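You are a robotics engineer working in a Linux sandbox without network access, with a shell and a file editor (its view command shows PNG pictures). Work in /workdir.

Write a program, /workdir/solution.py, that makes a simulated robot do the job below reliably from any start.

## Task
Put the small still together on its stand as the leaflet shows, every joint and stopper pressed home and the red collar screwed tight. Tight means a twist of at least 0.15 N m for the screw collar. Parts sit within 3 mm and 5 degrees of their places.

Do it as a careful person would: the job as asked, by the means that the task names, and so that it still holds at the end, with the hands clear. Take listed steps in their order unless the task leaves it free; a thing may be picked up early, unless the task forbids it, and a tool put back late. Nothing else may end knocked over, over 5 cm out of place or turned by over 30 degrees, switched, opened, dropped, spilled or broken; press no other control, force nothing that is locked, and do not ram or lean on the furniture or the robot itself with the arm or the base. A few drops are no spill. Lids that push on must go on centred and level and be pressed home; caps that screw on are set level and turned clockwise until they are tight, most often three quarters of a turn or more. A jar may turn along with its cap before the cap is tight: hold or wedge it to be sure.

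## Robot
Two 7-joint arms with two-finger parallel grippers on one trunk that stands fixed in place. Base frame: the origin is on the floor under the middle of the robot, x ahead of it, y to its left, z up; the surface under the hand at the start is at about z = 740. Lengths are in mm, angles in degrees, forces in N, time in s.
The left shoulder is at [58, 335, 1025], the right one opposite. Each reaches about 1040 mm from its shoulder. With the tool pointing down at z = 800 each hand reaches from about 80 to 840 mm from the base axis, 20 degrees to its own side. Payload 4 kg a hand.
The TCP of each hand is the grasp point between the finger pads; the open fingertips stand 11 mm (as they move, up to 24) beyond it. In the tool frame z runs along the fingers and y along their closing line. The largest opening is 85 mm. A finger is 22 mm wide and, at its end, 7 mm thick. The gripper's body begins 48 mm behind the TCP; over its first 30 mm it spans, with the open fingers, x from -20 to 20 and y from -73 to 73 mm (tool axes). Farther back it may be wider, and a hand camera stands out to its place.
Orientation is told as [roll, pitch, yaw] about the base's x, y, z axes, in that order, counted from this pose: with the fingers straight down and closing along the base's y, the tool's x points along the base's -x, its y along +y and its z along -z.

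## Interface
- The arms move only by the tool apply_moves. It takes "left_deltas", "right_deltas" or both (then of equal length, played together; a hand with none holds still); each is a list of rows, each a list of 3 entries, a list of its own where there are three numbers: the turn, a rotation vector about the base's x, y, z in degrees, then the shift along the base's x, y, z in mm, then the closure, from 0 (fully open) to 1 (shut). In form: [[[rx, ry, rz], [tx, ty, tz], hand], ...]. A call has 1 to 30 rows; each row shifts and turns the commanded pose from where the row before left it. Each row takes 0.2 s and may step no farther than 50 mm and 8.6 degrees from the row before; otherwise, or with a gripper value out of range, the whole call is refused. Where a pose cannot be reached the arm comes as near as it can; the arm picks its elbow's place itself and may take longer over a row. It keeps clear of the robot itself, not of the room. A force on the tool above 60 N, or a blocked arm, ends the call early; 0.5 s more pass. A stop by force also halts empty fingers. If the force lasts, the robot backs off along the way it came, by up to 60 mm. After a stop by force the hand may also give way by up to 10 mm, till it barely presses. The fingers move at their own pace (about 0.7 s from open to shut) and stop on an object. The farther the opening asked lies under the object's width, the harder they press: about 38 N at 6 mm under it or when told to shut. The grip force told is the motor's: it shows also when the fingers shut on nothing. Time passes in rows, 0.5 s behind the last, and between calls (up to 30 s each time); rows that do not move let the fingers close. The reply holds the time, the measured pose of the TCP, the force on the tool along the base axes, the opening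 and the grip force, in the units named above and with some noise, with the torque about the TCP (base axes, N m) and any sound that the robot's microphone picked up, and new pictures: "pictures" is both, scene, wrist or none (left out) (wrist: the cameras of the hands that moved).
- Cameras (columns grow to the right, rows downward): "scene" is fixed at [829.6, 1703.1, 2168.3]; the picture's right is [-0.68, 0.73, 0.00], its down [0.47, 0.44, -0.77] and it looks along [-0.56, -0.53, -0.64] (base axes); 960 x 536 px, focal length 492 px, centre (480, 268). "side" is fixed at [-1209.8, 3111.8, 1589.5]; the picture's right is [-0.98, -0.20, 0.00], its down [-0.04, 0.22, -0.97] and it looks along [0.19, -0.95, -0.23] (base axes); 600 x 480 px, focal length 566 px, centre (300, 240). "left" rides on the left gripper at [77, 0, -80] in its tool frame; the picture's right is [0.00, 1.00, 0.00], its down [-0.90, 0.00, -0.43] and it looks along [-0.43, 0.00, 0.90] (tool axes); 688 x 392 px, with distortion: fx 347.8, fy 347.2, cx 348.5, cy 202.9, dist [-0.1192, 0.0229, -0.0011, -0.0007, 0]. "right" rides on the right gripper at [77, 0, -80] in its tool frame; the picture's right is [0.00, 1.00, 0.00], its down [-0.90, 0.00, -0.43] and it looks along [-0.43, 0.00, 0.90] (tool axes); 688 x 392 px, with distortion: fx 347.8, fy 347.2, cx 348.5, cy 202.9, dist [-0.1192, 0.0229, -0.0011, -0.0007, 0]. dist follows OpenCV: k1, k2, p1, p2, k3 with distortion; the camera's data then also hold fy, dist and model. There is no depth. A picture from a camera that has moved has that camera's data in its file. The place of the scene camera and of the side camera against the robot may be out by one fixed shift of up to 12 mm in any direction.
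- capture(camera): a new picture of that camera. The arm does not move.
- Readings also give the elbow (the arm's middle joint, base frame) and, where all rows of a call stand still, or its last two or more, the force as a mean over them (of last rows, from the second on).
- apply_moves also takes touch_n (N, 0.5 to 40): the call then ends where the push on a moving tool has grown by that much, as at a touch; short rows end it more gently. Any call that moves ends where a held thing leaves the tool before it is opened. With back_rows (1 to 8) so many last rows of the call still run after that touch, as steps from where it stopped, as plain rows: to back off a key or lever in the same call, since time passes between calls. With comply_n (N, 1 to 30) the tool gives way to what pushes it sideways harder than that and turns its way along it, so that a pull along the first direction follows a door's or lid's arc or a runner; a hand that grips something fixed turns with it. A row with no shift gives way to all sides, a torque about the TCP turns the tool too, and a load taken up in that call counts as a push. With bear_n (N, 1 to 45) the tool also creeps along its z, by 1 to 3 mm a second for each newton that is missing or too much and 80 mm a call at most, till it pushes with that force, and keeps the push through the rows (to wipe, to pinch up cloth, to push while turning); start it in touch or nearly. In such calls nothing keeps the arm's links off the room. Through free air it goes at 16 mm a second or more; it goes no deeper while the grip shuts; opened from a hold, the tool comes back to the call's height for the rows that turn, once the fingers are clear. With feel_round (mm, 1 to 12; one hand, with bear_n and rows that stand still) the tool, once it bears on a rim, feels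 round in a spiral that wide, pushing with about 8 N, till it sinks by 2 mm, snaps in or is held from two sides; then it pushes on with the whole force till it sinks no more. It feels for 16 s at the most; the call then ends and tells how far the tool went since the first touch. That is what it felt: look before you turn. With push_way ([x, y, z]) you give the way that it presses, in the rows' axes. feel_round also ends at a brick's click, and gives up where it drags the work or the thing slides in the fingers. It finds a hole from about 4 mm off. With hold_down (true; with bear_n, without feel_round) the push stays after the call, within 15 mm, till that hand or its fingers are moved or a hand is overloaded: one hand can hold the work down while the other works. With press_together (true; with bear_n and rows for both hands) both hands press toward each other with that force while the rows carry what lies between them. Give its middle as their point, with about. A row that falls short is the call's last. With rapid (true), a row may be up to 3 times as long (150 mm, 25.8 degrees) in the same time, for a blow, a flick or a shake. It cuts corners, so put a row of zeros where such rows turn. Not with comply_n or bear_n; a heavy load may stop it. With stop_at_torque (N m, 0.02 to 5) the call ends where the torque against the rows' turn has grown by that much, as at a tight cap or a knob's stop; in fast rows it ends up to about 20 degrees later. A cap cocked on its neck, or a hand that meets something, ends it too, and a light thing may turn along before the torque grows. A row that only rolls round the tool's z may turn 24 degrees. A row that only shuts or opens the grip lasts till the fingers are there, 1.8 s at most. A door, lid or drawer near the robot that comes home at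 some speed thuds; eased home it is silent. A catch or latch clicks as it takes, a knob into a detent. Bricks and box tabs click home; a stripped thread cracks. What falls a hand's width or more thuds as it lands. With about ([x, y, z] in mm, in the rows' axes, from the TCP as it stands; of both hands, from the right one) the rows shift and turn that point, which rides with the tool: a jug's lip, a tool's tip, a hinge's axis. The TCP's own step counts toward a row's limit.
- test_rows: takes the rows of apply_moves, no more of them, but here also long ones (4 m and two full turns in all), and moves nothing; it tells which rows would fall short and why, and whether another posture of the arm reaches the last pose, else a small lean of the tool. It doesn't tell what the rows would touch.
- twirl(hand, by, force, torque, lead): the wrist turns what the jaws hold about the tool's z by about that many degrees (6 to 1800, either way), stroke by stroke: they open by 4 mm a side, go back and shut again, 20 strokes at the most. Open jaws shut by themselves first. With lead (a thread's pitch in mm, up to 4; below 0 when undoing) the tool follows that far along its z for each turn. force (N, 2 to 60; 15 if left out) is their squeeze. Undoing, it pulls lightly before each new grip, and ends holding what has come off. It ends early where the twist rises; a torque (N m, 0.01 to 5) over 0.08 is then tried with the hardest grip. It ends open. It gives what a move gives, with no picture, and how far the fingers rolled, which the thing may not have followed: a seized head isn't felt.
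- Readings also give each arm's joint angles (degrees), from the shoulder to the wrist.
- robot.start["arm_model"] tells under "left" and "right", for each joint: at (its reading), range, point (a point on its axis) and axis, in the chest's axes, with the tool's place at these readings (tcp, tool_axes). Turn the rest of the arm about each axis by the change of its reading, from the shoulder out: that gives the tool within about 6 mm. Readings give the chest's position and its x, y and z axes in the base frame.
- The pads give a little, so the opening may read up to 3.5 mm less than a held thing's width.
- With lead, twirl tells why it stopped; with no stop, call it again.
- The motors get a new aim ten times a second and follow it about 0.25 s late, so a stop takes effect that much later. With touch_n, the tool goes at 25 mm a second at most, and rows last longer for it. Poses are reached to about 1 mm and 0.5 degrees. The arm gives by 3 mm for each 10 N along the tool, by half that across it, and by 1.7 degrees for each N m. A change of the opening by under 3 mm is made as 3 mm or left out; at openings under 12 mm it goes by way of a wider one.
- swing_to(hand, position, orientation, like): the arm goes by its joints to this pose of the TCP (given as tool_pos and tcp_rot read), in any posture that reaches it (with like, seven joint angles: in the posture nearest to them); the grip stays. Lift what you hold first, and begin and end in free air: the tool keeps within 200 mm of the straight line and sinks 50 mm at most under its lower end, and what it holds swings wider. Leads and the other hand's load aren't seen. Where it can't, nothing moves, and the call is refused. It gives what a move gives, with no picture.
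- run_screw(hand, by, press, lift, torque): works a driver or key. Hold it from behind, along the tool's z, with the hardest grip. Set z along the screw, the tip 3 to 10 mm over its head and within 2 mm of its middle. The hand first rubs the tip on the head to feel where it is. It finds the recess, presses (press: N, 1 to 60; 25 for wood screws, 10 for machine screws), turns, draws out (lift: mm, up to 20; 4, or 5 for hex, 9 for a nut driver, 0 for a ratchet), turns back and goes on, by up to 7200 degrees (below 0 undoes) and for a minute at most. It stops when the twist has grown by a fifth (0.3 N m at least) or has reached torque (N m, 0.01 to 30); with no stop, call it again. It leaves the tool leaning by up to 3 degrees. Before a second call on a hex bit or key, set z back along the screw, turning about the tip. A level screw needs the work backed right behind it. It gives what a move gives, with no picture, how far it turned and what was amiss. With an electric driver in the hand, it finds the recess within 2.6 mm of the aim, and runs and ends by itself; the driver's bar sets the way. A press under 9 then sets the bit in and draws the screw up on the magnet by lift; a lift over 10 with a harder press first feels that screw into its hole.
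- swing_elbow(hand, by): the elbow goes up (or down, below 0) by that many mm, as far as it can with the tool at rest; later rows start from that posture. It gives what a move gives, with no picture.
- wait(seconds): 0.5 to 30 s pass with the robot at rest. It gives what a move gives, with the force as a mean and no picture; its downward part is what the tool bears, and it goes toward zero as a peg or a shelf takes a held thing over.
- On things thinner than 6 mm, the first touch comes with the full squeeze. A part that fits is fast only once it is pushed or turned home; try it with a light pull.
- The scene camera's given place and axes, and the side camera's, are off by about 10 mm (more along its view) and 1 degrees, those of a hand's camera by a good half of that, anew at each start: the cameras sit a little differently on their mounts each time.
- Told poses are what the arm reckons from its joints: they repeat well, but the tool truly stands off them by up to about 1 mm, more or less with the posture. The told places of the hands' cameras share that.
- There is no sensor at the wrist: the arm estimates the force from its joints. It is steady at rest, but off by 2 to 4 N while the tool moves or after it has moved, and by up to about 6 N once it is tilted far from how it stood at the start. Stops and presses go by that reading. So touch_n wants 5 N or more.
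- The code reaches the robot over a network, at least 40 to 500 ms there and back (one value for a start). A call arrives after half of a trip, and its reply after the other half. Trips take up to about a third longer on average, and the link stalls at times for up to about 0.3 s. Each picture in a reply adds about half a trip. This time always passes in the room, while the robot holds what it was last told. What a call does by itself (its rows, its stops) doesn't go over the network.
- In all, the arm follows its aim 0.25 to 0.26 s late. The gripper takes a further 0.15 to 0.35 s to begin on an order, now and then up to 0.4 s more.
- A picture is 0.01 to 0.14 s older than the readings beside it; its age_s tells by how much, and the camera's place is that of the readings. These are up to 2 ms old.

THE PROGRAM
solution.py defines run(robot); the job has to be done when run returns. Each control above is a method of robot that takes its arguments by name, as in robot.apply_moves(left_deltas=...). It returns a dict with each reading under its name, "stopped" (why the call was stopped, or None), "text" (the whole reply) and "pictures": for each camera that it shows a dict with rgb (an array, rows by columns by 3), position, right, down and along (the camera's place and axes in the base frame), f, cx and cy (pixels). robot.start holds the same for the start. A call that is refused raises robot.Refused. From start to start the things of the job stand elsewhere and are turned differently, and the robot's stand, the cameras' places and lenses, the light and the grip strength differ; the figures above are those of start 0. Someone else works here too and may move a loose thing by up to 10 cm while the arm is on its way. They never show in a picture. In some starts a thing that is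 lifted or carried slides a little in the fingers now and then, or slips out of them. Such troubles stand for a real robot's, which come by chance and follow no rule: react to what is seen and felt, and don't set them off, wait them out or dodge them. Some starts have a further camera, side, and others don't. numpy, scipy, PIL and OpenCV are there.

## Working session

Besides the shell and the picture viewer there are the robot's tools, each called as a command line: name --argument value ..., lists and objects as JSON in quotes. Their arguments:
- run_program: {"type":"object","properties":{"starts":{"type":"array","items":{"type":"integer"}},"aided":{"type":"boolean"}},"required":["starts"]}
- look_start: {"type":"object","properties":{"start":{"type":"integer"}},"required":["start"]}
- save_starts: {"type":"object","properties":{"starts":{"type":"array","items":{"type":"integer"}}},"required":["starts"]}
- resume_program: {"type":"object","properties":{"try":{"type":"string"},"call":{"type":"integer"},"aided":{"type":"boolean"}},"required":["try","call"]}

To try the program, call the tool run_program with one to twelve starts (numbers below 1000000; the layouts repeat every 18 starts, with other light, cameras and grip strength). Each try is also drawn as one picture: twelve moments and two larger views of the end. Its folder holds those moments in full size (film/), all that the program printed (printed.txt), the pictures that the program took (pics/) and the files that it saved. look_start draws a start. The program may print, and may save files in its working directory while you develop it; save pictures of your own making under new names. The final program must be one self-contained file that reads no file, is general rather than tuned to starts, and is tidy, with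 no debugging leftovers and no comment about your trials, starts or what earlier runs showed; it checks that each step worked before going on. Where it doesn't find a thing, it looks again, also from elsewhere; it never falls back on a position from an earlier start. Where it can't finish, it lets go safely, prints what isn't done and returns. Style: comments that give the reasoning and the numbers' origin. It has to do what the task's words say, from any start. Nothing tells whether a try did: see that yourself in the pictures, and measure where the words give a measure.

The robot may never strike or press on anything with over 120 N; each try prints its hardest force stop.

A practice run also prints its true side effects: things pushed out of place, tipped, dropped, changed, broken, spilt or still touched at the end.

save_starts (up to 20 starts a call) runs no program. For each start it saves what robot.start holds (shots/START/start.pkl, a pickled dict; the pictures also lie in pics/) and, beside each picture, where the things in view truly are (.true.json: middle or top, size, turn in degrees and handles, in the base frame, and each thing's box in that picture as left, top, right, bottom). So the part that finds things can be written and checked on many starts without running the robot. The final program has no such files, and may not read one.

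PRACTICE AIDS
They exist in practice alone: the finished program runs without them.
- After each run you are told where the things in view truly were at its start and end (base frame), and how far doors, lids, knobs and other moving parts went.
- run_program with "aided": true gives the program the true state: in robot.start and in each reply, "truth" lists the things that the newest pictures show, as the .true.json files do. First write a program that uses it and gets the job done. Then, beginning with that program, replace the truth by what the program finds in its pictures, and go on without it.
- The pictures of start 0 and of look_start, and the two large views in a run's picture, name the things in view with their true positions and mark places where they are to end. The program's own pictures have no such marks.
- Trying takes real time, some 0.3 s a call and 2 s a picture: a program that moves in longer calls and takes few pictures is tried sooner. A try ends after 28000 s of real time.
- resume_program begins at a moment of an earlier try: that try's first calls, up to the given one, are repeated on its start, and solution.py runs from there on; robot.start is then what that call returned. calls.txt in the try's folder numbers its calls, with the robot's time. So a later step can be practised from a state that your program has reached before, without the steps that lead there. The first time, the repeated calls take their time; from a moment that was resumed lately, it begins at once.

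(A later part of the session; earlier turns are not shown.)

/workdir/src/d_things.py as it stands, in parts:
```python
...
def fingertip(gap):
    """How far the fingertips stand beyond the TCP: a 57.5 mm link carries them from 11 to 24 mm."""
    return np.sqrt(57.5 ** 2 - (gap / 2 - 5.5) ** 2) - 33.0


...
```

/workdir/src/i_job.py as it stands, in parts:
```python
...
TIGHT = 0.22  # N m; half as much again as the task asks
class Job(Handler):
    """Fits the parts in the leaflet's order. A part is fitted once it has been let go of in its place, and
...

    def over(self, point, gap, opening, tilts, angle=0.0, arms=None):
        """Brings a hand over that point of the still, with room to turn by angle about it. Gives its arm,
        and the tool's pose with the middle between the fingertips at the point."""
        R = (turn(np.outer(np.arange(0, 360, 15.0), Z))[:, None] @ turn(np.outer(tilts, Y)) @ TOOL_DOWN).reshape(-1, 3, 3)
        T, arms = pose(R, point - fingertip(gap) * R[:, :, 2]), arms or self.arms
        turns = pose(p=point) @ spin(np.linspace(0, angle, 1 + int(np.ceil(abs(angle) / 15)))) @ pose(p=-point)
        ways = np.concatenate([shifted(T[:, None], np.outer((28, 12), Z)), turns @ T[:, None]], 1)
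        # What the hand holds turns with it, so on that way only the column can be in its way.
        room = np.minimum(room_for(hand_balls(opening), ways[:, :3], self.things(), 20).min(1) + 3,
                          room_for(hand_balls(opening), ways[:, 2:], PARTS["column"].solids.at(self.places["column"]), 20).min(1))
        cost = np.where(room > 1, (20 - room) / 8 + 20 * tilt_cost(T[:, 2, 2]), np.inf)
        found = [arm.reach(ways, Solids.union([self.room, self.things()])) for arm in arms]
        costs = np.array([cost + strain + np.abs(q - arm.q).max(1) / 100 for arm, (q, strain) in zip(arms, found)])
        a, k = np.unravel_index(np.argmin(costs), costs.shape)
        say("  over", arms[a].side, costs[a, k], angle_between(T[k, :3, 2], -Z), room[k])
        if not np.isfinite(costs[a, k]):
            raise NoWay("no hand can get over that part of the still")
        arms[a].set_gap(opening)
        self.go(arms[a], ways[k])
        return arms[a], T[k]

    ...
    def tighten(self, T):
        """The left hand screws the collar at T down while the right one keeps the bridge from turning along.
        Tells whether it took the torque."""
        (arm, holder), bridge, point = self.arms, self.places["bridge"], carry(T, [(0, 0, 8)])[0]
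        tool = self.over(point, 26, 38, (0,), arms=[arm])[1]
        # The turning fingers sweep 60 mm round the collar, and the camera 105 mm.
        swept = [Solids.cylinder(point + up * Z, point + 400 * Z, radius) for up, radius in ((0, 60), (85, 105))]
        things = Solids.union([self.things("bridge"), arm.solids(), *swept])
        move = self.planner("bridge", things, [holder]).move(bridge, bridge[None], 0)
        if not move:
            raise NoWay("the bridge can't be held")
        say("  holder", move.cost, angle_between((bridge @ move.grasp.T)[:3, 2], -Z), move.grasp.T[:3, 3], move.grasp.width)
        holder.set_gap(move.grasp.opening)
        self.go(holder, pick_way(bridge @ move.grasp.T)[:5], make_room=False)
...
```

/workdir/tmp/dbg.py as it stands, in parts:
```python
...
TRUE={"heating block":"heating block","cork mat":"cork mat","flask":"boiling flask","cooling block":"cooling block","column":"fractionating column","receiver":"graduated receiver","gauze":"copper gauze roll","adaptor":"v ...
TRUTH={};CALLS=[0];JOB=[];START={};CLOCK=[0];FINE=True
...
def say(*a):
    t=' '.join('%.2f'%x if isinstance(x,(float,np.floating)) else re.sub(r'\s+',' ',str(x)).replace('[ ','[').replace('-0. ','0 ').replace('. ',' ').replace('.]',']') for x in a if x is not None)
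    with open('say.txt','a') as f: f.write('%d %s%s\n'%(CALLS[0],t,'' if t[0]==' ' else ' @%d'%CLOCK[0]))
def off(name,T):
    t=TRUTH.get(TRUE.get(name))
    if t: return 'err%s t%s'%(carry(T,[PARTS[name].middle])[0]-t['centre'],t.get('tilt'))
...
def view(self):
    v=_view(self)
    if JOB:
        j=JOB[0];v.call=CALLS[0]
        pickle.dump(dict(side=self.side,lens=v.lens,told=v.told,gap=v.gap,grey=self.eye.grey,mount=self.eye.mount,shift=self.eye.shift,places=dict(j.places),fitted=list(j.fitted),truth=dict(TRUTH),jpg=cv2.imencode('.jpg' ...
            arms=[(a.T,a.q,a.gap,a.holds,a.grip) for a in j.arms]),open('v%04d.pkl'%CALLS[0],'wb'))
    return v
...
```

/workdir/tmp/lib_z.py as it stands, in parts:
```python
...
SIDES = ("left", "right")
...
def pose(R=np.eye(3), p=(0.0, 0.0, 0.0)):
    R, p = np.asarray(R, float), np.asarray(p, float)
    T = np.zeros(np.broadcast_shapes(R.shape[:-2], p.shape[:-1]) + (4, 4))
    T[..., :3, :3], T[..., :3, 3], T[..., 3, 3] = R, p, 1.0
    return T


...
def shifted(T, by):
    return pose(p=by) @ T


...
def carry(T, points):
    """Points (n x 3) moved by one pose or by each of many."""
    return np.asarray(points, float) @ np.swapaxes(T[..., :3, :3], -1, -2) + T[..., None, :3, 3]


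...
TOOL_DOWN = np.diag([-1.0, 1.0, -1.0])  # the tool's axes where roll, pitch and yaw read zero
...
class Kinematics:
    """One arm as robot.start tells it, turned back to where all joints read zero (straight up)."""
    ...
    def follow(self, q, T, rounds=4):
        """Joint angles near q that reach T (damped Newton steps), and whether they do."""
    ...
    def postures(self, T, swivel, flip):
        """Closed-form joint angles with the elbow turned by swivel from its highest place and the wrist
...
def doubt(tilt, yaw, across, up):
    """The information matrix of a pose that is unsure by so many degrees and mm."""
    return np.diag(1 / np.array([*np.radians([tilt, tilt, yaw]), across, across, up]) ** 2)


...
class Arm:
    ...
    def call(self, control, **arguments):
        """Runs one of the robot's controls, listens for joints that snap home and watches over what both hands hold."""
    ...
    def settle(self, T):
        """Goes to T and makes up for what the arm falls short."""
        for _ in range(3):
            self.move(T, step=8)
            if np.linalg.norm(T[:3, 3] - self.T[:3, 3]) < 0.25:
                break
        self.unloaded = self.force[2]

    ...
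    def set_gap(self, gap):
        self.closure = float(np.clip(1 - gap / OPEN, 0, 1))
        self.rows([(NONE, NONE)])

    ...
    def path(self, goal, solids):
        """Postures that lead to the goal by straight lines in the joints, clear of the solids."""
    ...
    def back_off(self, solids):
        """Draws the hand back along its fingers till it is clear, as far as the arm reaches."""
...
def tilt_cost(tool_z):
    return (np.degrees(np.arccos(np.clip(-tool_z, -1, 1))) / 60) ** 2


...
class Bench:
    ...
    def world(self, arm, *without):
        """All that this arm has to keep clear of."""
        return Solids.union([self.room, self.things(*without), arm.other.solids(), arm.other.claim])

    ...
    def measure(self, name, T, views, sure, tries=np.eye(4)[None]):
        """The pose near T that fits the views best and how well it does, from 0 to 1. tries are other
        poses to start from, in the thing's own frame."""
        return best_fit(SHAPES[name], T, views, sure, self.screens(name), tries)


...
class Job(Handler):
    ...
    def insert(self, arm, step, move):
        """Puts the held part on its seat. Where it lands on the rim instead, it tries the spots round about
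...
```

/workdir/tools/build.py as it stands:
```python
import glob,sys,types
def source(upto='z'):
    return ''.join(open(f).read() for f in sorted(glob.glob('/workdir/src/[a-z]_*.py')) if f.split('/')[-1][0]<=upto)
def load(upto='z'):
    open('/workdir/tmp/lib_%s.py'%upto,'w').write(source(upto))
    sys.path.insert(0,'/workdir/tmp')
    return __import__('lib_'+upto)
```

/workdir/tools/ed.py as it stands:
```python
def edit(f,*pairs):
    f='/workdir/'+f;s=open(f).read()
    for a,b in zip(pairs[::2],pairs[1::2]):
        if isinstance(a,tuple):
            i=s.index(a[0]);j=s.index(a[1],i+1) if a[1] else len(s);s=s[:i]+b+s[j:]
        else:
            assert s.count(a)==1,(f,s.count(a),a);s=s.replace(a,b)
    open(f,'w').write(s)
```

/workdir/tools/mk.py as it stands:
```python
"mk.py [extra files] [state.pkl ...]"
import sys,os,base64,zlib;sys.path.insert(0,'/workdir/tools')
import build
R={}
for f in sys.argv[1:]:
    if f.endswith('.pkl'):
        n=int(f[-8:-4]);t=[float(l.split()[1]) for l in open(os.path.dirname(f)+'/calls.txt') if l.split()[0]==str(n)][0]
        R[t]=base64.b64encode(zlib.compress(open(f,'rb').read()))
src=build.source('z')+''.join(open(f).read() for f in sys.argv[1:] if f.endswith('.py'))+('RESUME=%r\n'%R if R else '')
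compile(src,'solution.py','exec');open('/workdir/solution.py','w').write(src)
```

```bash
cd /workdir && grep -v 'note' runs/010_start0/say.txt | grep -v '^[0-9]*   ' | cut -c1-150 | sed -n 1,45p; cat > tmp/reach.py <<'E'
import sys;sys.path.insert(0,'/workdir/tools')
import build,pickle,numpy as np
np.set_printoptions(precision=0,suppress=True,linewidth=200)
L=build.load('x');globals().update({k:v for k,v in vars(L).items() if k[0]!='_'})
s=pickle.load(open('/workdir/shots/0/start.pkl','rb'))
K={k:Kinematics(s,k) for k in SIDES}
print(K['left'].low,K['left'].high,K['left'].upper,K['left'].fore,K['left'].wrist)
for x in (545,595):
  for y in (-88,-38,12,62):
    out=[]
    for k in SIDES:
      for z in (1060,1070,1080,1090,1100):
        T=pose(TOOL_DOWN,(x,y+60,z));sw=np.arange(-70,71,10.)
        q,ok=K[k].postures(T,sw,np.ones(len(sw)));q,ok=K[k].follow(q,np.tile(T,(len(sw),1,1)))
        sl=np.minimum(np.minimum(q-K[k].low,K[k].high-q)[:,:6].min(1),q[:,3]-10);i=np.argmax(np.where(ok,sl,-99));out.append('%d'%(sl[i] if ok[i] else -99))
      out.append('|')
    print(x,y,' '.join(out))
T=pose(TOOL_DOWN,(595,22,1070));print(K['left'].follow(K['left'].postures(T,np.array(0.),1)[0],T))
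E
timeout 100 python tmp/reach.py
```

```text
67 inspect ['condenser'] condenser [526 -450 753] t89 err[1.7 0.1 0 ] t90 missing [] @148
75 inspect ['adaptor'] adaptor [500 -12 770] t0 err[1.9 -2.3 0.3] t2 missing [] @167
75 take_stock [] gauze [654 358 784] t0 err[-0.6 1.1 -4.2] t0 missing [] @167
75  cornered? cooling block 0.55 0.55
75  cornered? column 4.73 4.73
75  cornered? adaptor 2.19 4.86
75  cornered? bridge 0.90 0.90
75  cornered? plug 1.26 1.36
75  cornered? stopper 0.63 0.63
75 heating block left True 0.13 [545.1 72.7 761.8] tilts 0.00 0.00 @167
80  seen 0.83 [[0.1 0.3 -1.4]] err[0.1 0.2 -1.6] t0
82  seen 0.75 [[-0.1 0.1 -1.3]] err[0 0.3 -1.5] t0
84  grip 56.40 56.60 [-0.2 0 0.4]
97  mouth 0.60 [0.7 -0.7 0.1] 0.01
97  held 0.00 [0 0 0 0 0 0] 0.56 [0.4 -0.9 0 -0.4 2.4 -0.3] err[0 0.4 -0.3] t0
104  low 7.37 [-1 -0.3 -0.6]
107  after 0.80 [0.2 0.5 -2.4] 0.27 err[0.3 1.2 -2.6] t0
107  home True
107 aside adaptor right 2.12 [326.2 -435.7 752 ] @253
113  seen 0.53 [[-0.3 0 2.5]] err[1.5 -2.3 2.8] t2
115  seen 0.54 [[-0.2 1 1.8]] err[1.3 -1.3 2.1] t2
117  grip 24.40 24.60 [1.5 0.1 1.5]
128  held 0.35 [0.8 1.1 0.1 0.9 1.2 -0.9] 0.46 [3.6 -0.1 0.5 1.7 2.7 -3.4] err[1.4 0.1 -0.2] t90
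132  low 0.26 [-0.2 -1.4 2.4]
134 cork mat right True 3.00 [545.4 -47.3 761.8] tilts 0.00 0.00 @306
139  seen 0.67 [[-0.6 -0.6 -0.9]] err[1.6 0 -1.1] t0
141  seen 0.69 [[-0.2 -0.3 -1.3]] err[1.5 -0.2 -1.5] t0
143  grip 58.00 57.60 [0.3 -0.6 2.1]
160  mouth 0.52 [-1.1 1 -0.6] 0.01
160  held 0.36 [0.2 0 0 -1.6 0.9 0.6] 0.41 [2.2 0.8 0 -1.5 1.4 1.4] err[-0.7 0.4 0.6] t0
167  low 1.04 [1.3 -0.7 3.4]
170  after 0.57 [0.5 -0.7 -1.7] 0.07 err[0.9 -1.1 -1.9] t0
170  home True
170 flask left True 0.67 [545.1 72.7 775.8] tilts 0.00 0.00 @373
176  seen 0.66 [[-0.6 0.6 1.3]] err[-0.8 0.3 1.1] t0
178  seen 0.63 [[-0.1 0.4 0.7]] err[-0.9 0.7 0.5] t0
180  grip 39.60 40.00 [-0.2 -1.1 1 ]
196  mouth 0.61 [1 -1 0.3] 0.12
196  held 0.65 [0.4 0 0 1.2 -0.1 0.4] 0.69 [1.2 -0.1 0 1.3 0.9 0.5] err[1.1 0.2 0.2] t0
204  low -0.06 [0.5 -1.1 2 ]
207  after 0.60 [0 -0.8 1.8] 0.62 err[0 -0.5 1.6] t0
207  home True
207 cooling block left True 0.34 [545.4 -47.3 769.8] tilts 0.00 0.00 @443
212  seen 0.78 [[0.3 -0.5 0.9]] err[0.1 0.4 0.7] t0
214  seen 0.72 [[-0.2 0.2 0.1]] err[-0.1 0.6 -0.1] t0
[-175. -126. -175.    2. -175. -117. -175.] [175. 126. 175. 145. 175. 117. 175.] 420.7513554598488 314.39797764517584 309.5001395980978
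545 -88 19 17 15 12 9 | 24 22 21 18 16 |
545 -38 24 22 20 18 16 | 20 18 15 13 11 |
545 12 27 25 24 22 20 | 12 9 6 0 -99 |
545 62 30 28 26 24 22 | -99 -99 -99 -99 -99 |
595 -88 4 -99 -99 -99 -99 | 17 14 12 9 6 |
595 -38 16 13 11 8 4 | 7 1 -99 -99 -99 |
595 12 21 19 16 14 12 | -99 -99 -99 -99 -99 |
595 62 24 22 20 18 16 | -99 -99 -99 -99 -99 |
(array([ 30.,  48.,  -0.,  29.,   0., 103., 150.]), np.True_)
```

```bash
cd /workdir && grep -v 'note' runs/010_start0/say.txt | awk '$1>=496 && $1<=620' | cut -c1-150; ls runs/012_start0 | grep -v '^v'; cat runs/012_start0/say.txt | grep -v note | tail -30 | cut -c1-200
```

```text
496  after 0.50 [1.3 0.1 0.3] 0.18 err[1.7 0.8 -0.5] t0
496  home True
496 drying tube right True 3.13 [545.4 -92.3 870.8] tilts 15.00 75.00 @936
500  seen 0.70 [[0.1 -0.8 0.2]] err[0.6 0.4 -0.1] t90
502  seen 0.66 [[0 0 0.6]] err[0.6 0.4 0.3] t90
504  grip 22.10 22 [-0.2 0.4 2.1]
517  mouth 0.63 [1.2 -0.6 1.9] 0.03
517  held 0.40 [0 0 0 -1.7 1 -0.7] 0.45 [-0.4 0.4 0 -2.5 0.2 -5.2] err[-0.4 0.5 -0.4] t0
524  low 0.31 [2.5 -1 8.5]
531  press -0.6:12 -1.3:13 -1.8:15 -2.5:17 -2.8:19 -3.3:21 -2.9:12 [0.7 -6 ]
531  pressed False -2.59
534  after 0.20 [0.7 -1.3 2.2] 0.12 err[-3 6.3 2.4] t5
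545  after 0.07 [-2 1.4 -0.8] 0.05 err[-5.6 9.1 -0.6] t5
545  NOT SEEN
545  over right 1.69 0.00
558  low 0.51 [-0.1 1.3 3.2]
574  press -0.2:5 -0.4:7 -0.4:8 -0.7:10 -0.9:11 -1.0:12 -1.1:14 -1.2:18 -1.3:19 -1.6:22 -1.7:23 -1.9:25 -1.9:27 -1.9:29 -2.0:32 -1.0:3 [-1.8 -2.7]
574  pressed on True -0.49
575  home True
575 bridge left False 6.53 [386.4 310.9 740.5] tilts 21.09 73.45 @1073
580  seen 0.74 [[0.8 -0.4 -2.4]] err[1 0.4 -2.4] t90
582  seen 0.73 [[0.1 -0.2 -2.5]] err[1.1 0.2 -2.5] t90
584  grip 13.60 12.00 [-0.9 -0.5 1 ]
594  held 0.43 [0.2 0.1 0 1.3 0.1 -0.7] 0.45 [1.2 0.1 -0.4 1.3 0.9 -0.9] err[-0.5 0 -0.9] t3
598  low -0.99 [0.1 -0.2 0.7]
600 bridge left True 0.51 [545.4 -47.3 958.8] tilts 6.69 3.69 @1133
607  seen 0.42 [[-0.7 -0.7 -1.5]] err[-1.7 0.3 -1.2] t3
609  seen 0.40 [[-0.1 0.1 -1.4]] err[-1.8 0.4 -1.1] t3
611  grip 13.10 12.00 [-0.3 -1.9 1.3]
calls.txt
film
film.png
pics
printed.txt
s0608.pkl
say.txt
solution.py
text.txt
580  T recei [545 -48 818] t2 y-14.0 | adapt [547 -72 861] t4 y-84.0 | conde [552 -55 926] t4 y-86.0 | dryin [550 -99 905] t4 y-88.0
590  gap 60.00 [-1.3 -1.2 0 ]
591  gap 49.90 [-1.3 -1.2 0 ]
592  gap 40.00 [-1.2 -1.2 0.1]
593  gap 29.90 [-1.2 -1.3 0 ]
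594  gap 24.40 [-1.3 -1.4 0.2]
597  T recei [545 -47 818] t0 y-14.0 | adapt [547 -68 862] t0 y-84.0 | conde [553 -47 926] t0 y-86.0 | dryin [550 -92 908] t0 y-88.0
599  T recei [545 -47 818] t0 y-14.0 | adapt [547 -69 861] t1 y-84.0 | conde [552 -48 926] t1 y-86.0 | dryin [550 -93 907] t1 y-88.0
601  T recei [545 -47 818] t1 y-14.0 | adapt [547 -70 861] t1 y-84.0 | conde [553 -49 926] t1 y-86.0 | dryin [550 -94 907] t1 y-88.0
603  T recei [545 -48 818] t2 y-14.0 | adapt [548 -72 861] t3 y-84.0 | conde [553 -53 926] t3 y-86.0 | dryin [550 -97 906] t3 y-88.0
605  T recei [545 -48 818] t2 y-14.0 | adapt [548 -72 861] t3 y-84.0 | conde [553 -53 926] t3 y-86.0 | dryin [550 -97 906] t3 y-88.0
608  T recei [545 -48 818] t2 y-14.0 | adapt [548 -72 861] t3 y-84.0 | conde [553 -53 926] t3 y-86.0 | dryin [550 -97 906] t3 y-88.0
608 bridge left False 6.53 [386.4 310.9 740.5] tilts 21.09 73.45 @1134
614  seen 0.75 [[0.7 -0.6 -2.4]] err[0.9 0.2 -2.4] t90
616  seen 0.75 [[-0.2 0 -2.9]] err[0.7 0.2 -2.9] t90
618  grip 13.10 12.00 [0.1 -1.3 0.1]
627  held 0.44 [0.1 0 1.5 -0.6 -2.8 0.2] 0.41 [1.7 -0.6 1.4 -0.4 -2.1 0 ] err[0.1 0.8 0 ] t5
631  low -0.47 [-0.1 -0.1 0.5]
641  seen 0.44 [[0.8 0.8 -0.1]] err[-0.2 -0.2 0.2] t3
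643  seen 0.46 [[1.1 -0.2 0.7]] err[0.9 -0.4 1 ] t3
645  grip 13.10 12.00 [-0.5 -1.4 -0.4]
658  mouth 0.30 [1.8 -1.8 -1.2] 0.03
658  mouth 0.41 [-0.3 -1.7 1.2] 0.05
658  held 0.54 [-2 0.1 -0.4 1.5 -2.2 -0.2] 0.57 [-2.5 0.3 -0.5 1.4 -2.5 -0.1] err[2 0.6 0.6] t4
679  creep 24.3:0 23.4:1 21.9:0 21.6:3 21.0:4 20.8:6 20.5:7 20.0:9 18.7:8 17.4:8 15.8:8 15.8:11 15.7:12 15.6:13 15.6:17 15.5:19 15.5:21 15.4:22 [-0.1 1.2 22.5]
680  T bridg [546 10 1014] t7 y-89.0 | conde [555 -56 926] t4 y-87.0 | colum [546 69 913] t1 y60.0 | dryin [551 -100 905] t4 y-88.0
683  creep 15.3:24 15.3:25 15.2:27 [-0.6 2 26.9]
684  T bridg [547 10 1014] t7 y-89.0 | conde [555 -56 926] t4 y-87.0 | colum [546 69 913] t1 y60.0 | dryin [552 -100 905] t4 y-88.0
```

```bash
cd /workdir && PYTHONPATH=tools python - <<'E'
from ed import edit
edit('src/i_job.py',
'''        ways = np.concatenate([shifted(T[:, None], np.outer((28, 12), Z)), turns @ T[:, None]], 1)
''','''        # The top of the still is near the end of an upright hand's reach; there the way down has to be short.
        T, rise = np.tile(T, (2, 1, 1)), np.repeat([28, 10], len(T))
        ways = np.concatenate([shifted(T[:, None], np.multiply.outer(np.outer(rise, (1, 0.4)), Z)), turns @ T[:, None]], 1)
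''',
'''        cost = np.where(room > 1, (20 - room) / 8 + 20 * tilt_cost(T[:, 2, 2]), np.inf)
''','''        cost = np.where(room > 1, (20 - room) / 8 + 20 * tilt_cost(T[:, 2, 2]) + 2 * (rise < 28), np.inf)
''',
'''    def over(self, point, gap, opening, tilts, angle=0.0, arms=None):''','''    def over(self, point, gap, opening, tilts, angle=0.0):''',
'''        T, arms = pose(R, point - fingertip(gap) * R[:, :, 2]), arms or self.arms
''','''        T, arms = pose(R, point - fingertip(gap) * R[:, :, 2]), self.arms
''',
'''        """The left hand screws the collar at T down while the right one keeps the bridge from turning along.
        Tells whether it took the torque."""
        (arm, holder), bridge, point = self.arms, self.places["bridge"], carry(T, [(0, 0, 8)])[0]
        tool = self.over(point, 26, 38, (0,), arms=[arm])[1]
''','''        """One hand screws the collar at T down while the other keeps the bridge from turning along.
        Tells whether it took the torque."""
        bridge, point = self.places["bridge"], carry(T, [(0, 0, 4)])[0]
        arm, tool = self.over(point, 26, 46, (0,))
        holder = arm.other
''')
E
cat > tmp/exp.py <<'E'
def track(*names):
    say('  T',' | '.join('%s %s t%s y%s'%(n[:5],np.array(TRUTH[TRUE[n]]['centre']),TRUTH[TRUE[n]].get('tilt'),TRUTH[TRUE[n]].get('turn',TRUTH[TRUE[n]].get('yaw'))) for n in names if TRUE[n] in TRUTH))
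ALL=('heating block','flask','column','bridge','collar','bush','condenser','receiver','cooling block')
def tighten(self,T):
    point = carry(T, [(0, 0, 4)])[0]
    arm, tool = self.over(point, 26, 46, (0,))
    def look(): arm.call('capture',camera='scene');track(*ALL)
    seen, score = self.measure("collar", T, [self.view(arm)], doubt(0.3, 1, 2, 0.3))
    say("  collar", score, seen[:3, 3] - T[:3, 3], off("collar", seen));look()
    say(TRUTH[TRUE['collar']])
    arm.settle(shifted(tool, (seen - T)[:3, 3] * (score > 0.3) * (1, 1, 0)))
    for _ in range(8):
        reply = arm.call("twirl", hand=arm.side, by=180, force=25, torque=TIGHT, lead=3)
        say("  twirl", arm.T[:3, 3] - tool[:3, 3], arm.gap, arm.q[6], [l for l in reply["text"].split("\n") if not l.startswith(("left_", "right_", "chest", "clock"))], {k: v for k, v in reply.items() if not k.startswith(("left_", "right_", "chest", "text", "truth", "pict"))})
        look()
        if reply["stopped"]: break
    arm.set_gap(46);arm.back_off(self.world(arm));look()
    return True
Job.tighten=tighten
E
(timeout 250 python tools/fake.py 12 -v | tail -22 | cut -c1-200); python tools/mk.py tmp/dbg.py tmp/exp.py runs/010_start0/s0575.pkl
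```

```text
collar right True 2.4 [ 594.8   22.1 1037.3] -135.0 tilts 15.0 15.0
  seen 0.8 [[0. 0. 0.]]
  seen 0.8 [[0. 0. 0.]]
  grip 26 26 [0. 0. 0.]
  mouth 0.8 [0. 0. 0.]
  held 0.8 [0. 0. 0. 0. 0. 0.] 0.8 [0. 0. 0. 0. 0. 0.]
  -> 0.8
  low -3.0 [0. 0. 0.]
  after 0.8 [0. 0. 0.] 0.0
  over left 6.5 0.0 13.0
  holder 4.1 30.0 [-6.   0.  61.5] 24.6
  collar 0.8 [0. 0. 0.]
  twirl [-0.  0. -0.] [''] {'stopped': 'tight', 'clock': 0.0, 'arm_model': {'left': {'at': [11.89, 17.71, -22.5, 77.17, 6.68, 86.37, 146.11], 'range': [[-175.0, 175.0], [-126.0, 126.0], [-175.0, 175.0
thermometer right True 1.4 [ 594.8   22.1 1012.3] -135.0 tilts 15.0 15.0
  seen 0.8 [[0. 0. 0.]]
  seen 0.8 [[0. 0. 0.]]
  grip 5.4 5.4 [0. 0. 0.]
  mouth 0.8 [0. 0. 0.]
  held 0.8 [0. 0. 0. 0. 0. 0.] 0.8 [0. 0. 0. 0. 0. 0.]
  -> 0.8
  low -3.0 [0. 0. 0.]
robot 1209 s, 558 calls, 111 pics, cpu 90
```

resume_program --try "010_start0" --call 575 --aided true

```text
start 0: the program ran to its end; ended at 1832 s after 377 calls; force stops 0; side effects: none; picture: runs/013_start0/film.png
truly, at the start (base frame, mm): heating block middle [490.0, 261.0, 760.0], turned -61.0 degrees; boiling flask middle [394.0, 89.0, 781.0], turned -167.0 degrees; copper gauze roll middle [655.0, 357.0, 788.0], turned -90.0 degrees; lagging sleeve middle [445.0, 388.0, 772.0], turned -128.0 degrees; cork mat middle [464.0, -322.0, 744.0], turned 90.0 degrees; cooling block middle [649.0, 62.0, 759.0], turned -50.0 degrees; graduated receiver middle [448.0, -227.0, 774.0], turned -18.0 degrees; sealing bush middle [637.0, -264.0, 773.0], turned -95.0 degrees; stem thermometer middle [629.0, -363.0, 796.0], turned -95.0 degrees; fractionating column middle [607.0, 213.0, 755.0], turned -85.0 degrees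; vent adaptor middle [498.0, -10.0, 770.0], turned 8.0 degrees; coil condenser middle [524.0, -450.0, 753.0], turned -36.0 degrees; drying tube middle [757.0, -388.0, 751.0], turned -37.0 degrees; vent plug middle [694.0, -84.0, 749.0], turned -67.0 degrees; still bridge middle [756.0, 270.0, 752.0], turned 11.0 degrees; screw collar middle [633.0, -314.0, 777.0], turned -95.0 degrees
truly, at the end (base frame, mm): heating block middle [545.0, 72.0, 782.0], turned -58.0 degrees; boiling flask middle [545.0, 71.0, 817.0], turned -167.0 degrees; lagging sleeve middle [547.0, 70.0, 897.0], turned -124.0 degrees; cork mat middle [545.0, -47.0, 766.0], turned 90.0 degrees; cooling block middle [545.0, -48.0, 789.0], turned -47.0 degrees; graduated receiver middle [545.0, -48.0, 818.0], turned -19.0 degrees; sealing bush middle [545.0, 70.0, 1041.0], turned -92.0 degrees; stem thermometer middle [546.0, 70.0, 1055.0], turned -99.0 degrees; fractionating column middle [545.0, 71.0, 913.0], turned 59.0 degrees; vent adaptor middle [545.0, -70.0, 861.0], turned -89.0 degrees; coil condenser middle [550.0, -50.0, 926.0], turned -91.0 degrees; drying tube middle [544.0, -94.0, 907.0], turned -92.0 degrees; vent plug middle [544.0, -95.0, 943.0], turned -106.0 degrees; still bridge middle [544.0, 10.0, 1000.0], turned -92.0 degrees; screw collar middle [546.0, 70.0, 1041.0], turned -140.0 degrees; joint stopper middle [542.0, -50.0, 1017.0], turned 147.0 degrees
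les[-1] if troubles else Trouble(f"the {step.name} couldn't be fitted")
  File "solution.py", line 2094, in do
    elif self.secure(step):
         ~~~~~~~~~~~^^^^^^
  File "solution.py", line 2057, in secure
    raise Trouble(f"the {name} isn't home")
<run_path>.Trouble: the thermometer isn't home

cpu 51 calls 952 fitted 17
```

```bash
cd /workdir && cat runs/013_start0/say.txt | cut -c1-520
```

```text
577 bridge left False 6.53 [386.4 310.9 740.2] -30.00 tilts 21.09 73.45 @1075
582  seen 0.73 [[0.6 0 -2.5]] err[0.8 0.7 -2.5] t90
584  seen 0.73 [[0 -0.1 -0.7]] err[0.8 0.7 -3.2] t90
586  grip 13.10 12.00 [0.2 -1.1 0.6]
600  held 0.42 [0.2 0 1.6 -0.6 -2.6 0.1] 0.46 [3 0.4 3 -0.1 -4.3 1.9]
600  -> 0.51 err[0.9 -0.4 -0.4] t5
604  low -0.43 [0.2 0.3 1.4]
606 bridge left True 0.51 [545.4 -47.3 959.3] 90.00 tilts 6.69 3.69 @1148
614  seen 0.40 [[0.1 1.6 -0.2]] err[-0.9 0.6 -0.2] t3
616  seen 0.44 [[-0.9 0.2 -0.3]] err[-1.7 0.8 -0.3] t3
618  grip 13.10 12.00 [0.6 -0.8 0.4]
633  tower 0.46 -83.85 4.04 err[1.9 -0.5 -1.6] t4
633  mouth 0.56 [-0.2 0.1 0.3]
633  mouth 0.48 [0.8 -1.4 0.2]
633  held 0.48 [-0.1 0.3 0.5 1 0.6 0.4] 0.50 [-0.1 1.4 0.4 0.3 0.6 0.4]
633  -> 0.54 err[0.6 -0.6 0.5] t1
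640  low -0.85 [0.3 -0.9 0.4]
644  low 12.57 [-0.1 -1.9 -0.6]
645  low 1.27 [-0.1 -0.4 1 ]
660  press 0.1:4 -0.1:5 -0.2:7 -0.5:9 -0.6:11 -0.8:12 -0.9:13 -0.8:16 -0.9:17 -1.0:20 -1.1:21 -1.2:23 -1.3:24 -1.4:26 -0.3:2 [-0.5 -2.3]
663  after 0.53 [-1.3 -1.5 -0.7] 0.57 err[0.2 -0.1 -2.2] t1
663  over left 2.76 8.00 1.60
670  low 0.80 [0.2 -1.4 0.9]
681  note heard: snap
683  press -0.2:3 -0.3:5 -0.4:6 -0.5:10 -0.7:11 -0.9:13 -0.8:15 -0.9:16 -0.9:19 -1.0:20 -2.0:21 -1.3:4 -1.0:0 [0.3 -1.4]
683  pressed on -0.20
684 plug right True 6.18 [545.4 -92.3 929.8] 75.00 tilts 0.00 90.00 @1272
690  seen 0.68 [[0.3 0 -0.6]] err[0.5 1.1 -1 ] t90
692  seen 0.72 [[-0.2 0.2 -1 ]] err[0.4 1.2 -1.5] t90
694  grip 16.30 17.60 [-1.2 -0.1 1.1]
708  mouth 0.51 [-3.5 -2 -0.6]
708  held 0.43 [-0.1 0 0 -1.1 0.2 -1.6] 0.46 [-4 1.2 0 -1.4 -0.4 -1.5]
708  -> 0.70 err[0.3 0.2 -0.8] t0
715  low 5.15 [3.4 0.2 3.9]
720  note heard: snap
721  press 0.1:6 -0.2:8 -0.7:10 -1.5:11 -5.4:7 -5.3:6 [2.1 -1 ]
723 bush right True 4.33 [545.4 72.7 1034.3] -60.00 tilts 15.00 15.00 @1344
728  seen 0.68 [[0.2 -0.2 -0.1]] err[1.2 0.4 -0.3] t0
730  seen 0.69 [[0.1 -0.1 -0.4]] err[1.3 0.3 -0.6] t0
732  grip 10.80 12.60 [-0.2 -0.2 2 ]
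745  mouth 0.65 [0.2 -2.8 -1.9]
745  held 0.40 [0 0 0 -0.6 -0.4 0.1] 0.42 [0 0.8 0 -0.8 -0.3 0.1]
745  -> 0.53 err[0.1 -0.6 -0.4] t3
752  low 0.87 [0.8 1.7 5.6]
755  after 0.69 [1.5 -1.3 -0.1] 1.24 err[1 0.5 0.2] t0
755  over right 3.48 8.00 1.95
761  low -1.51 [-0.2 0.5 4.1]
770  press -0.5:6 -1.1:7 -1.5:9 -1.8:10 -2.0:11 -2.2:12 -2.5:13 -1.2:6 -0.6:5 [0.8 0.3]
770  pressed on -2.11
771 stopper right True 3.82 [545.4 -47.3 1002.3] -30.00 tilts 27.00 45.00 @1427
775  seen 0.53 [[-0.3 -0.3 -0.7]] err[0.2 0.7 -1.6] t72
777  seen 0.39 [[-0.3 -1 0.3]] err[-0.1 -0.3 -0.6] t72
779  grip 24.40 23.00 [0.7 0.7 2.3]
790  mouth 0.46 [-0.7 -2 -0.6]
790  held 0.49 [0.1 0.2 0 -1.5 0.7 0.9] 0.54 [1.2 1.3 0 -1.8 1.1 0.8]
790  -> 0.63 err[-0.4 -1 0 ] t3
797  low 0.88 [1.7 0.6 3 ]
803  note heard: snap
804  press -0.2:6 -0.2:8 -0.4:9 -0.7:12 -1.0:13 -1.8:13 -1.6:4 [0.4 -2.2]
806 collar right True 2.56 [545.4 72.7 1036.8] 135.00 tilts 15.00 15.00 @1482
814  seen 0.77 [[0 -0.3 0.1]] err[1 0.4 -0.6] t0
816  seen 0.79 [[0 0 -0.3]] err[1 0.4 -1 ] t0
818  grip 25.50 26 [0.4 -1.2 2.1]
831  mouth 0.63 [-0.2 -2.3 -1.3]
831  held 0.66 [0 0 0 0 -0.7 -1.2] 0.65 [0.2 0.2 0 -0.1 -0.7 -1.2]
831  -> 0.76 err[0.1 -0.8 -1 ] t0
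838  low 0.88 [1.2 -0.8 3.8]
841  after 0.68 [0.4 -2.4 0.8] 0.21 err[0.8 0.3 0 ] t1
841  over left 3.59 0.00 12.85
849  collar 0.66 [-1.7 1 -0.2] err[-0.9 1.3 -0.2] t1
850  T heati [545 73 782] t0 y-59.0 | flask [545 72 817] t0 y-165.0 | colum [545 71 913] t1 y61.0 | bridg [545 10 1000] t1 y-89.0 | colla [545 70 1048] t1 y-94.0 | bush [545 70 1042] t1 y-89.0 | conde [553 -49 926] t1 y-86.0 | recei [545 -48 818] t1 y-14.0 | cooli [545 -47 789] t0 y-44.0
850 {'name': 'screw collar', 'centre': [545.0, 70.0, 1048.0], 'size': [26.0, 26.0, 21.0], 'yaw': -94.0, 'tilt': 1, 'foot_top_z': [1038.0, 1059.0]} @1573
854  twirl [-1.7 1.1 -1.6] 38.40 38.20 ['fingers rolled: 180.0', 'strokes: 2'] {'stopped': None, 'clock': 1586.0, 'fingers rolled': 180.0, 'strokes': 2}
855  T heati [545 73 782] t0 y-59.0 | flask [545 72 817] t1 y-167.0 | colum [545 71 913] t1 y59.0 | bridg [545 10 1000] t1 y-91.0 | colla [546 70 1047] t1 y89.0 | bush [546 70 1042] t1 y-91.0 | conde [552 -49 926] t1 y-87.0 | recei [545 -48 818] t1 y-15.0 | cooli [545 -47 789] t0 y-44.0
856  twirl [-1.6 1.3 -2.7] 38.40 39.20 ['fingers rolled: 180.0', 'strokes: 3'] {'stopped': None, 'clock': 1605.3, 'fingers rolled': 180.0, 'strokes': 3}
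857  T heati [545 72 782] t0 y-59.0 | flask [545 71 817] t0 y-166.0 | colum [545 70 913] t1 y60.0 | bridg [545 10 1000] t1 y-91.0 | colla [545 69 1046] t1 y-84.0 | bush [546 70 1042] t1 y-90.0 | conde [552 -49 926] t1 y-87.0 | recei [545 -48 818] t1 y-15.0 | cooli [545 -47 789] t0 y-44.0
858  twirl [-0.8 1.5 -3.7] 38.90 40.30 ['fingers rolled: 180.0', 'strokes: 3'] {'stopped': None, 'clock': 1624.9, 'fingers rolled': 180.0, 'strokes': 3}
859  T heati [545 72 782] t0 y-59.0 | flask [545 71 817] t0 y-167.0 | colum [545 71 913] t1 y59.0 | bridg [544 10 1000] t1 y-91.0 | colla [546 69 1045] t1 y100.0 | bush [546 70 1042] t1 y-91.0 | conde [551 -49 926] t1 y-86.0 | recei [545 -48 818] t1 y-14.0 | cooli [545 -47 789] t0 y-44.0
860  twirl [-1.4 1.7 -5.4] 38.90 40.30 ['fingers rolled: 180.0', 'strokes: 3'] {'stopped': None, 'clock': 1644.2, 'fingers rolled': 180.0, 'strokes': 3}
861  T heati [545 72 782] t0 y-59.0 | flask [546 72 817] t1 y-167.0 | colum [546 71 913] t1 y59.0 | bridg [545 10 1000] t1 y-91.0 | colla [546 69 1043] t1 y-77.0 | bush [546 70 1042] t1 y-91.0 | conde [552 -49 926] t1 y-86.0 | recei [545 -48 818] t1 y-14.0 | cooli [545 -47 789] t0 y-44.0
862  twirl [-1 2.3 -6.5] 39.10 40.80 ['fingers rolled: 180.0', 'strokes: 3'] {'stopped': None, 'clock': 1664.0, 'fingers rolled': 180.0, 'strokes': 3}
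863  T heati [545 72 782] t0 y-58.0 | flask [545 72 817] t1 y-166.0 | colum [545 71 913] t1 y59.0 | bridg [545 10 1000] t1 y-91.0 | colla [546 70 1042] t1 y108.0 | bush [546 70 1042] t1 y-91.0 | conde [552 -49 926] t1 y-86.0 | recei [545 -48 818] t1 y-14.0 | cooli [545 -47 789] t0 y-44.0
864  twirl [-1.3 1 -8 ] 38.90 40.70 ['fingers rolled: 180.0', 'strokes: 3'] {'stopped': None, 'clock': 1683.6, 'fingers rolled': 180.0, 'strokes': 3}
865  T heati [545 72 782] t0 y-58.0 | flask [546 72 817] t1 y-167.0 | colum [546 71 913] t1 y59.0 | bridg [545 10 1000] t1 y-91.0 | colla [546 70 1041] t1 y-69.0 | bush [546 70 1042] t1 y-91.0 | conde [551 -48 926] t1 y-86.0 | recei [545 -48 818] t1 y-13.0 | cooli [545 -47 789] t0 y-44.0
866  twirl [-1 0.5 -7.5] 39.10 119.30 ['fingers rolled: 77.0', 'strokes: 3', 'stopped: the twist at the wrist rose to the torque asked for'] {'stopped': 'the twist at the wrist rose to the torque asked for', 'clock': 1699.3, 'fingers rolled': 77.0, 'strokes': 3}
867  T heati [545 72 782] t0 y-58.0 | flask [545 71 817] t0 y-168.0 | colum [546 71 913] t0 y58.0 | bridg [543 10 1000] t0 y-93.0 | colla [546 70 1041] t0 y-141.0 | bush [546 71 1041] t0 y-93.0 | conde [549 -49 926] t2 y-91.0 | recei [545 -48 818] t1 y-19.0 | cooli [545 -48 789] t0 y-47.0
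870  T heati [545 72 782] t0 y-58.0 | flask [545 71 817] t0 y-168.0 | colum [546 71 913] t0 y58.0 | bridg [543 10 1000] t0 y-93.0 | colla [546 70 1041] t0 y-141.0 | bush [546 71 1041] t0 y-93.0 | conde [549 -49 926] t2 y-91.0 | recei [545 -48 818] t1 y-19.0 | cooli [545 -48 789] t0 y-47.0
870 thermometer right True 1.36 [545.4 72.7 1011.8] -60.00 tilts 15.00 15.00 @1702
874  seen 0.74 [[-0.1 -0.6 0 ]] err[0.8 -0.7 -0.7] t0
876  seen 0.75 [[-0.1 -0.2 0.2]] err[0.7 -0.9 -0.5] t0
878  grip 6.00 5.40 [0.2 0.7 2.5]
891  mouth 0.50 [0.3 -3.5 -3.1]
891  held 0.57 [0 0 0 -0.8 -0.5 1.6] 0.60 [-2.7 2 0 -2.7 -2.9 1.8]
891  -> 0.60 err[0.2 -1.2 1 ] t0
899  low -3.29 [-0.3 -0.4 2.4]
900  press -0.8:3
903  after 0.69 [0.7 -1.9 -0.6] 0.91 err[0.8 1.1 7.7] t0
903  over right 3.93 16.00 2.22
909  low -3.17 [0.7 1.6 1.9]
911  press -1.7:2 -1.8:2 [1.1 1 ]
911  pressed on -4.97
912 !! the thermometer isn't home @1782
913  after 0.67 [0.7 -1.9 -0.6] 0.97 err[0.9 1.2 7.7] t0
913  over right 3.91 16.00 2.23
919  low -3.14 [0.3 0.8 2.2]
921  press -0.9:3 -1.0:3 [0.8 1.2]
921  pressed on -4.14
922 !! the thermometer isn't home @1793
923  after 0.68 [0.4 -2 -0.5] 0.86 err[0.5 0.9 7.8] t0
923  over right 3.90 16.00 2.35
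929  low -2.92 [1 -1.1 2.8]
931  press -1.7:2 -2.6:1 [1.5 0.2]
931  pressed on -5.52
932 !! the thermometer isn't home @1806
933  after 0.67 [0.9 -1.7 -0.5] 0.61 err[0.8 1.1 7.8] t0
933  over right 3.89 16.00 2.40
939  low -2.91 [1.2 0.3 2 ]
941  press -1.4:2 -1.5:2 [0.5 -0.2]
941  pressed on -4.41
942 !! the thermometer isn't home @1819
943  after 0.72 [0.6 -2 -0.4] 0.80 err[0.7 0.9 7.9] t0
943  over right 3.88 16.00 2.45
949  low -3.05 [0.9 0.4 2.4]
951  press -1.6:2 -2.5:2 [0.6 -0.7]
951  pressed on -5.55
952 !! the thermometer isn't home @1831
952 Traceback (most recent call last): File "solution.py", line 2196, in run try: _run(Spy(robot)) ~~~~^^^^^^^^^^^^ File "solution.py", line 2118, in run job.do(step) ~~~~~~^^^^^^ File "solution.py", line 2101, in do raise troubles[-1] if troubles else Trouble(f"the {step.name} couldn't be fitted") File "solution.py", line 2094, in do elif self.secure(step): ~~~~~~~~~~~^^^^^^ File "solution.py", line 2057, in secure raise Trouble(f"the {name} isn't home") <run_path>.Trouble: the thermometer isn't home  @1831
```

View /workdir/runs/013_start0/film.png

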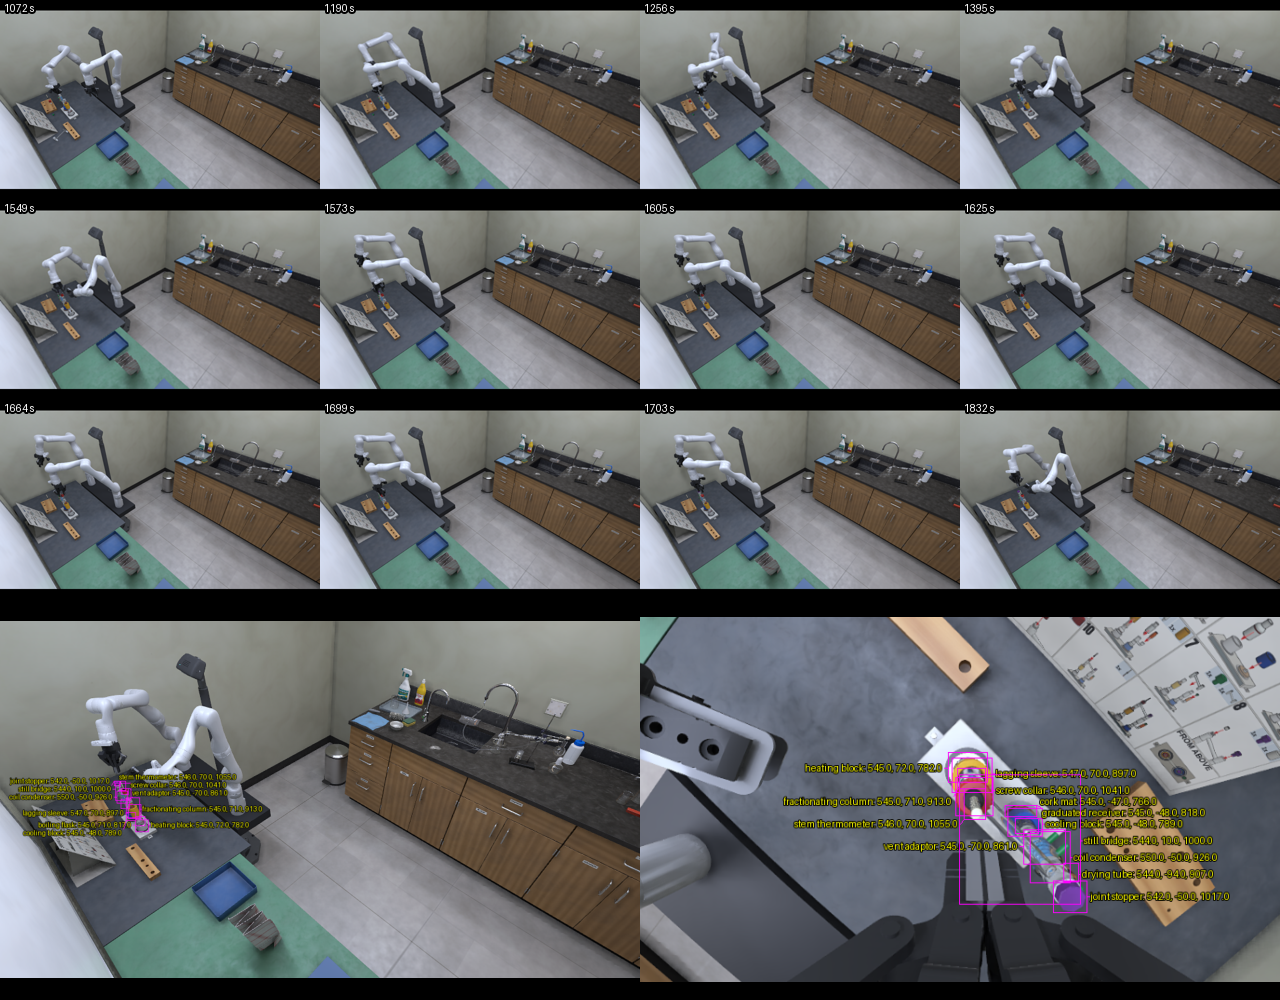

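```bash
cd /workdir && ls runs/013_start0/v08[89]* runs/013_start0/v09* | tr '\n' ' '; cat tools/crop.py | head -30; python tools/crop.py runs/013_start0 546,70,1055 55 888 891 903 913 943; grep -n -A22 '^#866' runs/013_start0/text.txt | cut -c1-200
```

```text
runs/013_start0/v0884.pkl runs/013_start0/v0887.pkl runs/013_start0/v0891.pkl runs/013_start0/v0903.pkl runs/013_start0/v0913.pkl runs/013_start0/v0923.pkl runs/013_start0/v0933.pkl runs/013_start0/v0943.pkl "crop.py run x,y,z half call[:n] ... [-o]: enlarged crops round a point"
import sys;sys.path.insert(0,'/workdir/tools')
from common import *
p=np.array([[float(v) for v in sys.argv[2].split(',')]]);half=float(sys.argv[3])
a=[x for x in sys.argv[4:] if x[0]!='-'];V=views_of(sys.argv[1],*[tuple(map(int,x.split(':'))) if ':' in x else int(x) for x in a]);ims=[]
for v in V:
    it=[(PARTS[n],T) for n,T in v.d['places'].items() if n in PARTS]+[(PARTS[h],T@g) for T,q,gap,h,g in v.d['arms'] if h]
    k=4;im=overlay(v,it if '-o' in sys.argv else [],k)
    uv=v.project(np.concatenate([p,p+[0,0,10]]));uv=uv[0] if isinstance(uv,tuple) else uv
    d=np.linalg.norm(v.camera[:3,3]-p[0]);s=400/(2*half*347/d*k);u=(uv[0,:2]+0.5)*k-0.5;up=uv[1,:2]-uv[0,:2]
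    M=cv2.getRotationMatrix2D((float(u[0]),float(u[1])),float(np.degrees(np.arctan2(up[0],-up[1]))),s);M[:,2]+=200-u
    ims.append(cv2.warpAffine(im,M,(400,400),flags=cv2.INTER_CUBIC))
montage(ims,'/workdir/tmp/m.png',min(4,len(ims)))
5382:#866 twirl {'hand': 'left', 'by': 180, 'force': 25, 'torque': 0.22, 'lead': 3}
5383-clock: 1699.3
5384-left_tool_pos: [545.1, 70.9, 1058.6]
5385-left_tcp_rot: [0.2, -2.4, 18.8]
5386-left_wrist_force: [0.9, -1.0, -0.5]
5387-left_mean force: [0.77, -0.76, -0.74]
5388-left_torque: [0.19, -0.02, -0.24]
5389-left_finger_gap: 39.1
5390-left_grip_force: 0.1
5391-left_joint angles: [12.9, 36.7, -34.7, 58.3, 22.0, 89.2, 119.3]
5392-left_elbow: [304.0, 281.0, 1364.0]
5393-right_tool_pos: [518.2, -429.3, 1200.0]
5394-right_tcp_rot: [0.1, -19.9, -45.1]
5395-right_wrist_force: [-0.6, 0.8, 1.1]
5396-right_mean force: [-0.58, 0.84, 0.96]
5397-right_torque: [0.05, -0.03, -0.07]
5398-right_finger_gap: 38.4
5399-right_grip_force: 0.1
5400-right_joint angles: [-5.9, 10.2, -2.6, 70.2, 13.6, 84.5, 138.8]
5401-right_elbow: [134.1, -342.8, 1439.0]
5402-chest position: [-0.1, 0.1, 1024.8]
5403-chest axes: [[1.0, 0.0, 0.0], [0.0, 1.0, 0.0], [0.0, 0.0, 1.0]]
5404-fingers rolled: 77.0Traceback (most recent call last):
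  File "/workdir/tools/crop.py", line 5, in <module>
    a=[x for x in sys.argv[4:] if x[0]!='-'];V=views_of(sys.argv[1],*[tuple(map(int,x.split(':'))) if ':' in x else int(x) for x in a]);ims=[]
                                               ~~~~~~~~^^^^^^^^^^^^^^^^^^^^^^^^^^^^^^^^^^^^^^^^^^^^^^^^^^^^^^^^^^^^^^^^^^^^^^^^^^^^^^^^
  File "/workdir/tools/common.py", line 40, in views_of
    run=glob.glob('/workdir/runs/'+run+'*')[0] if not os.path.isdir('/workdir/runs/'+run) else '/workdir/runs/'+run
        ~~~~~~~~~~~~~~~~~~~~~~~~~~~~~~~~~~~^^^
IndexError: list index out of range
```

```bash
cd /workdir && python tools/crop.py 013_start0 546,70,1055 50 887 891 903 943
```

```text
(no output)
```

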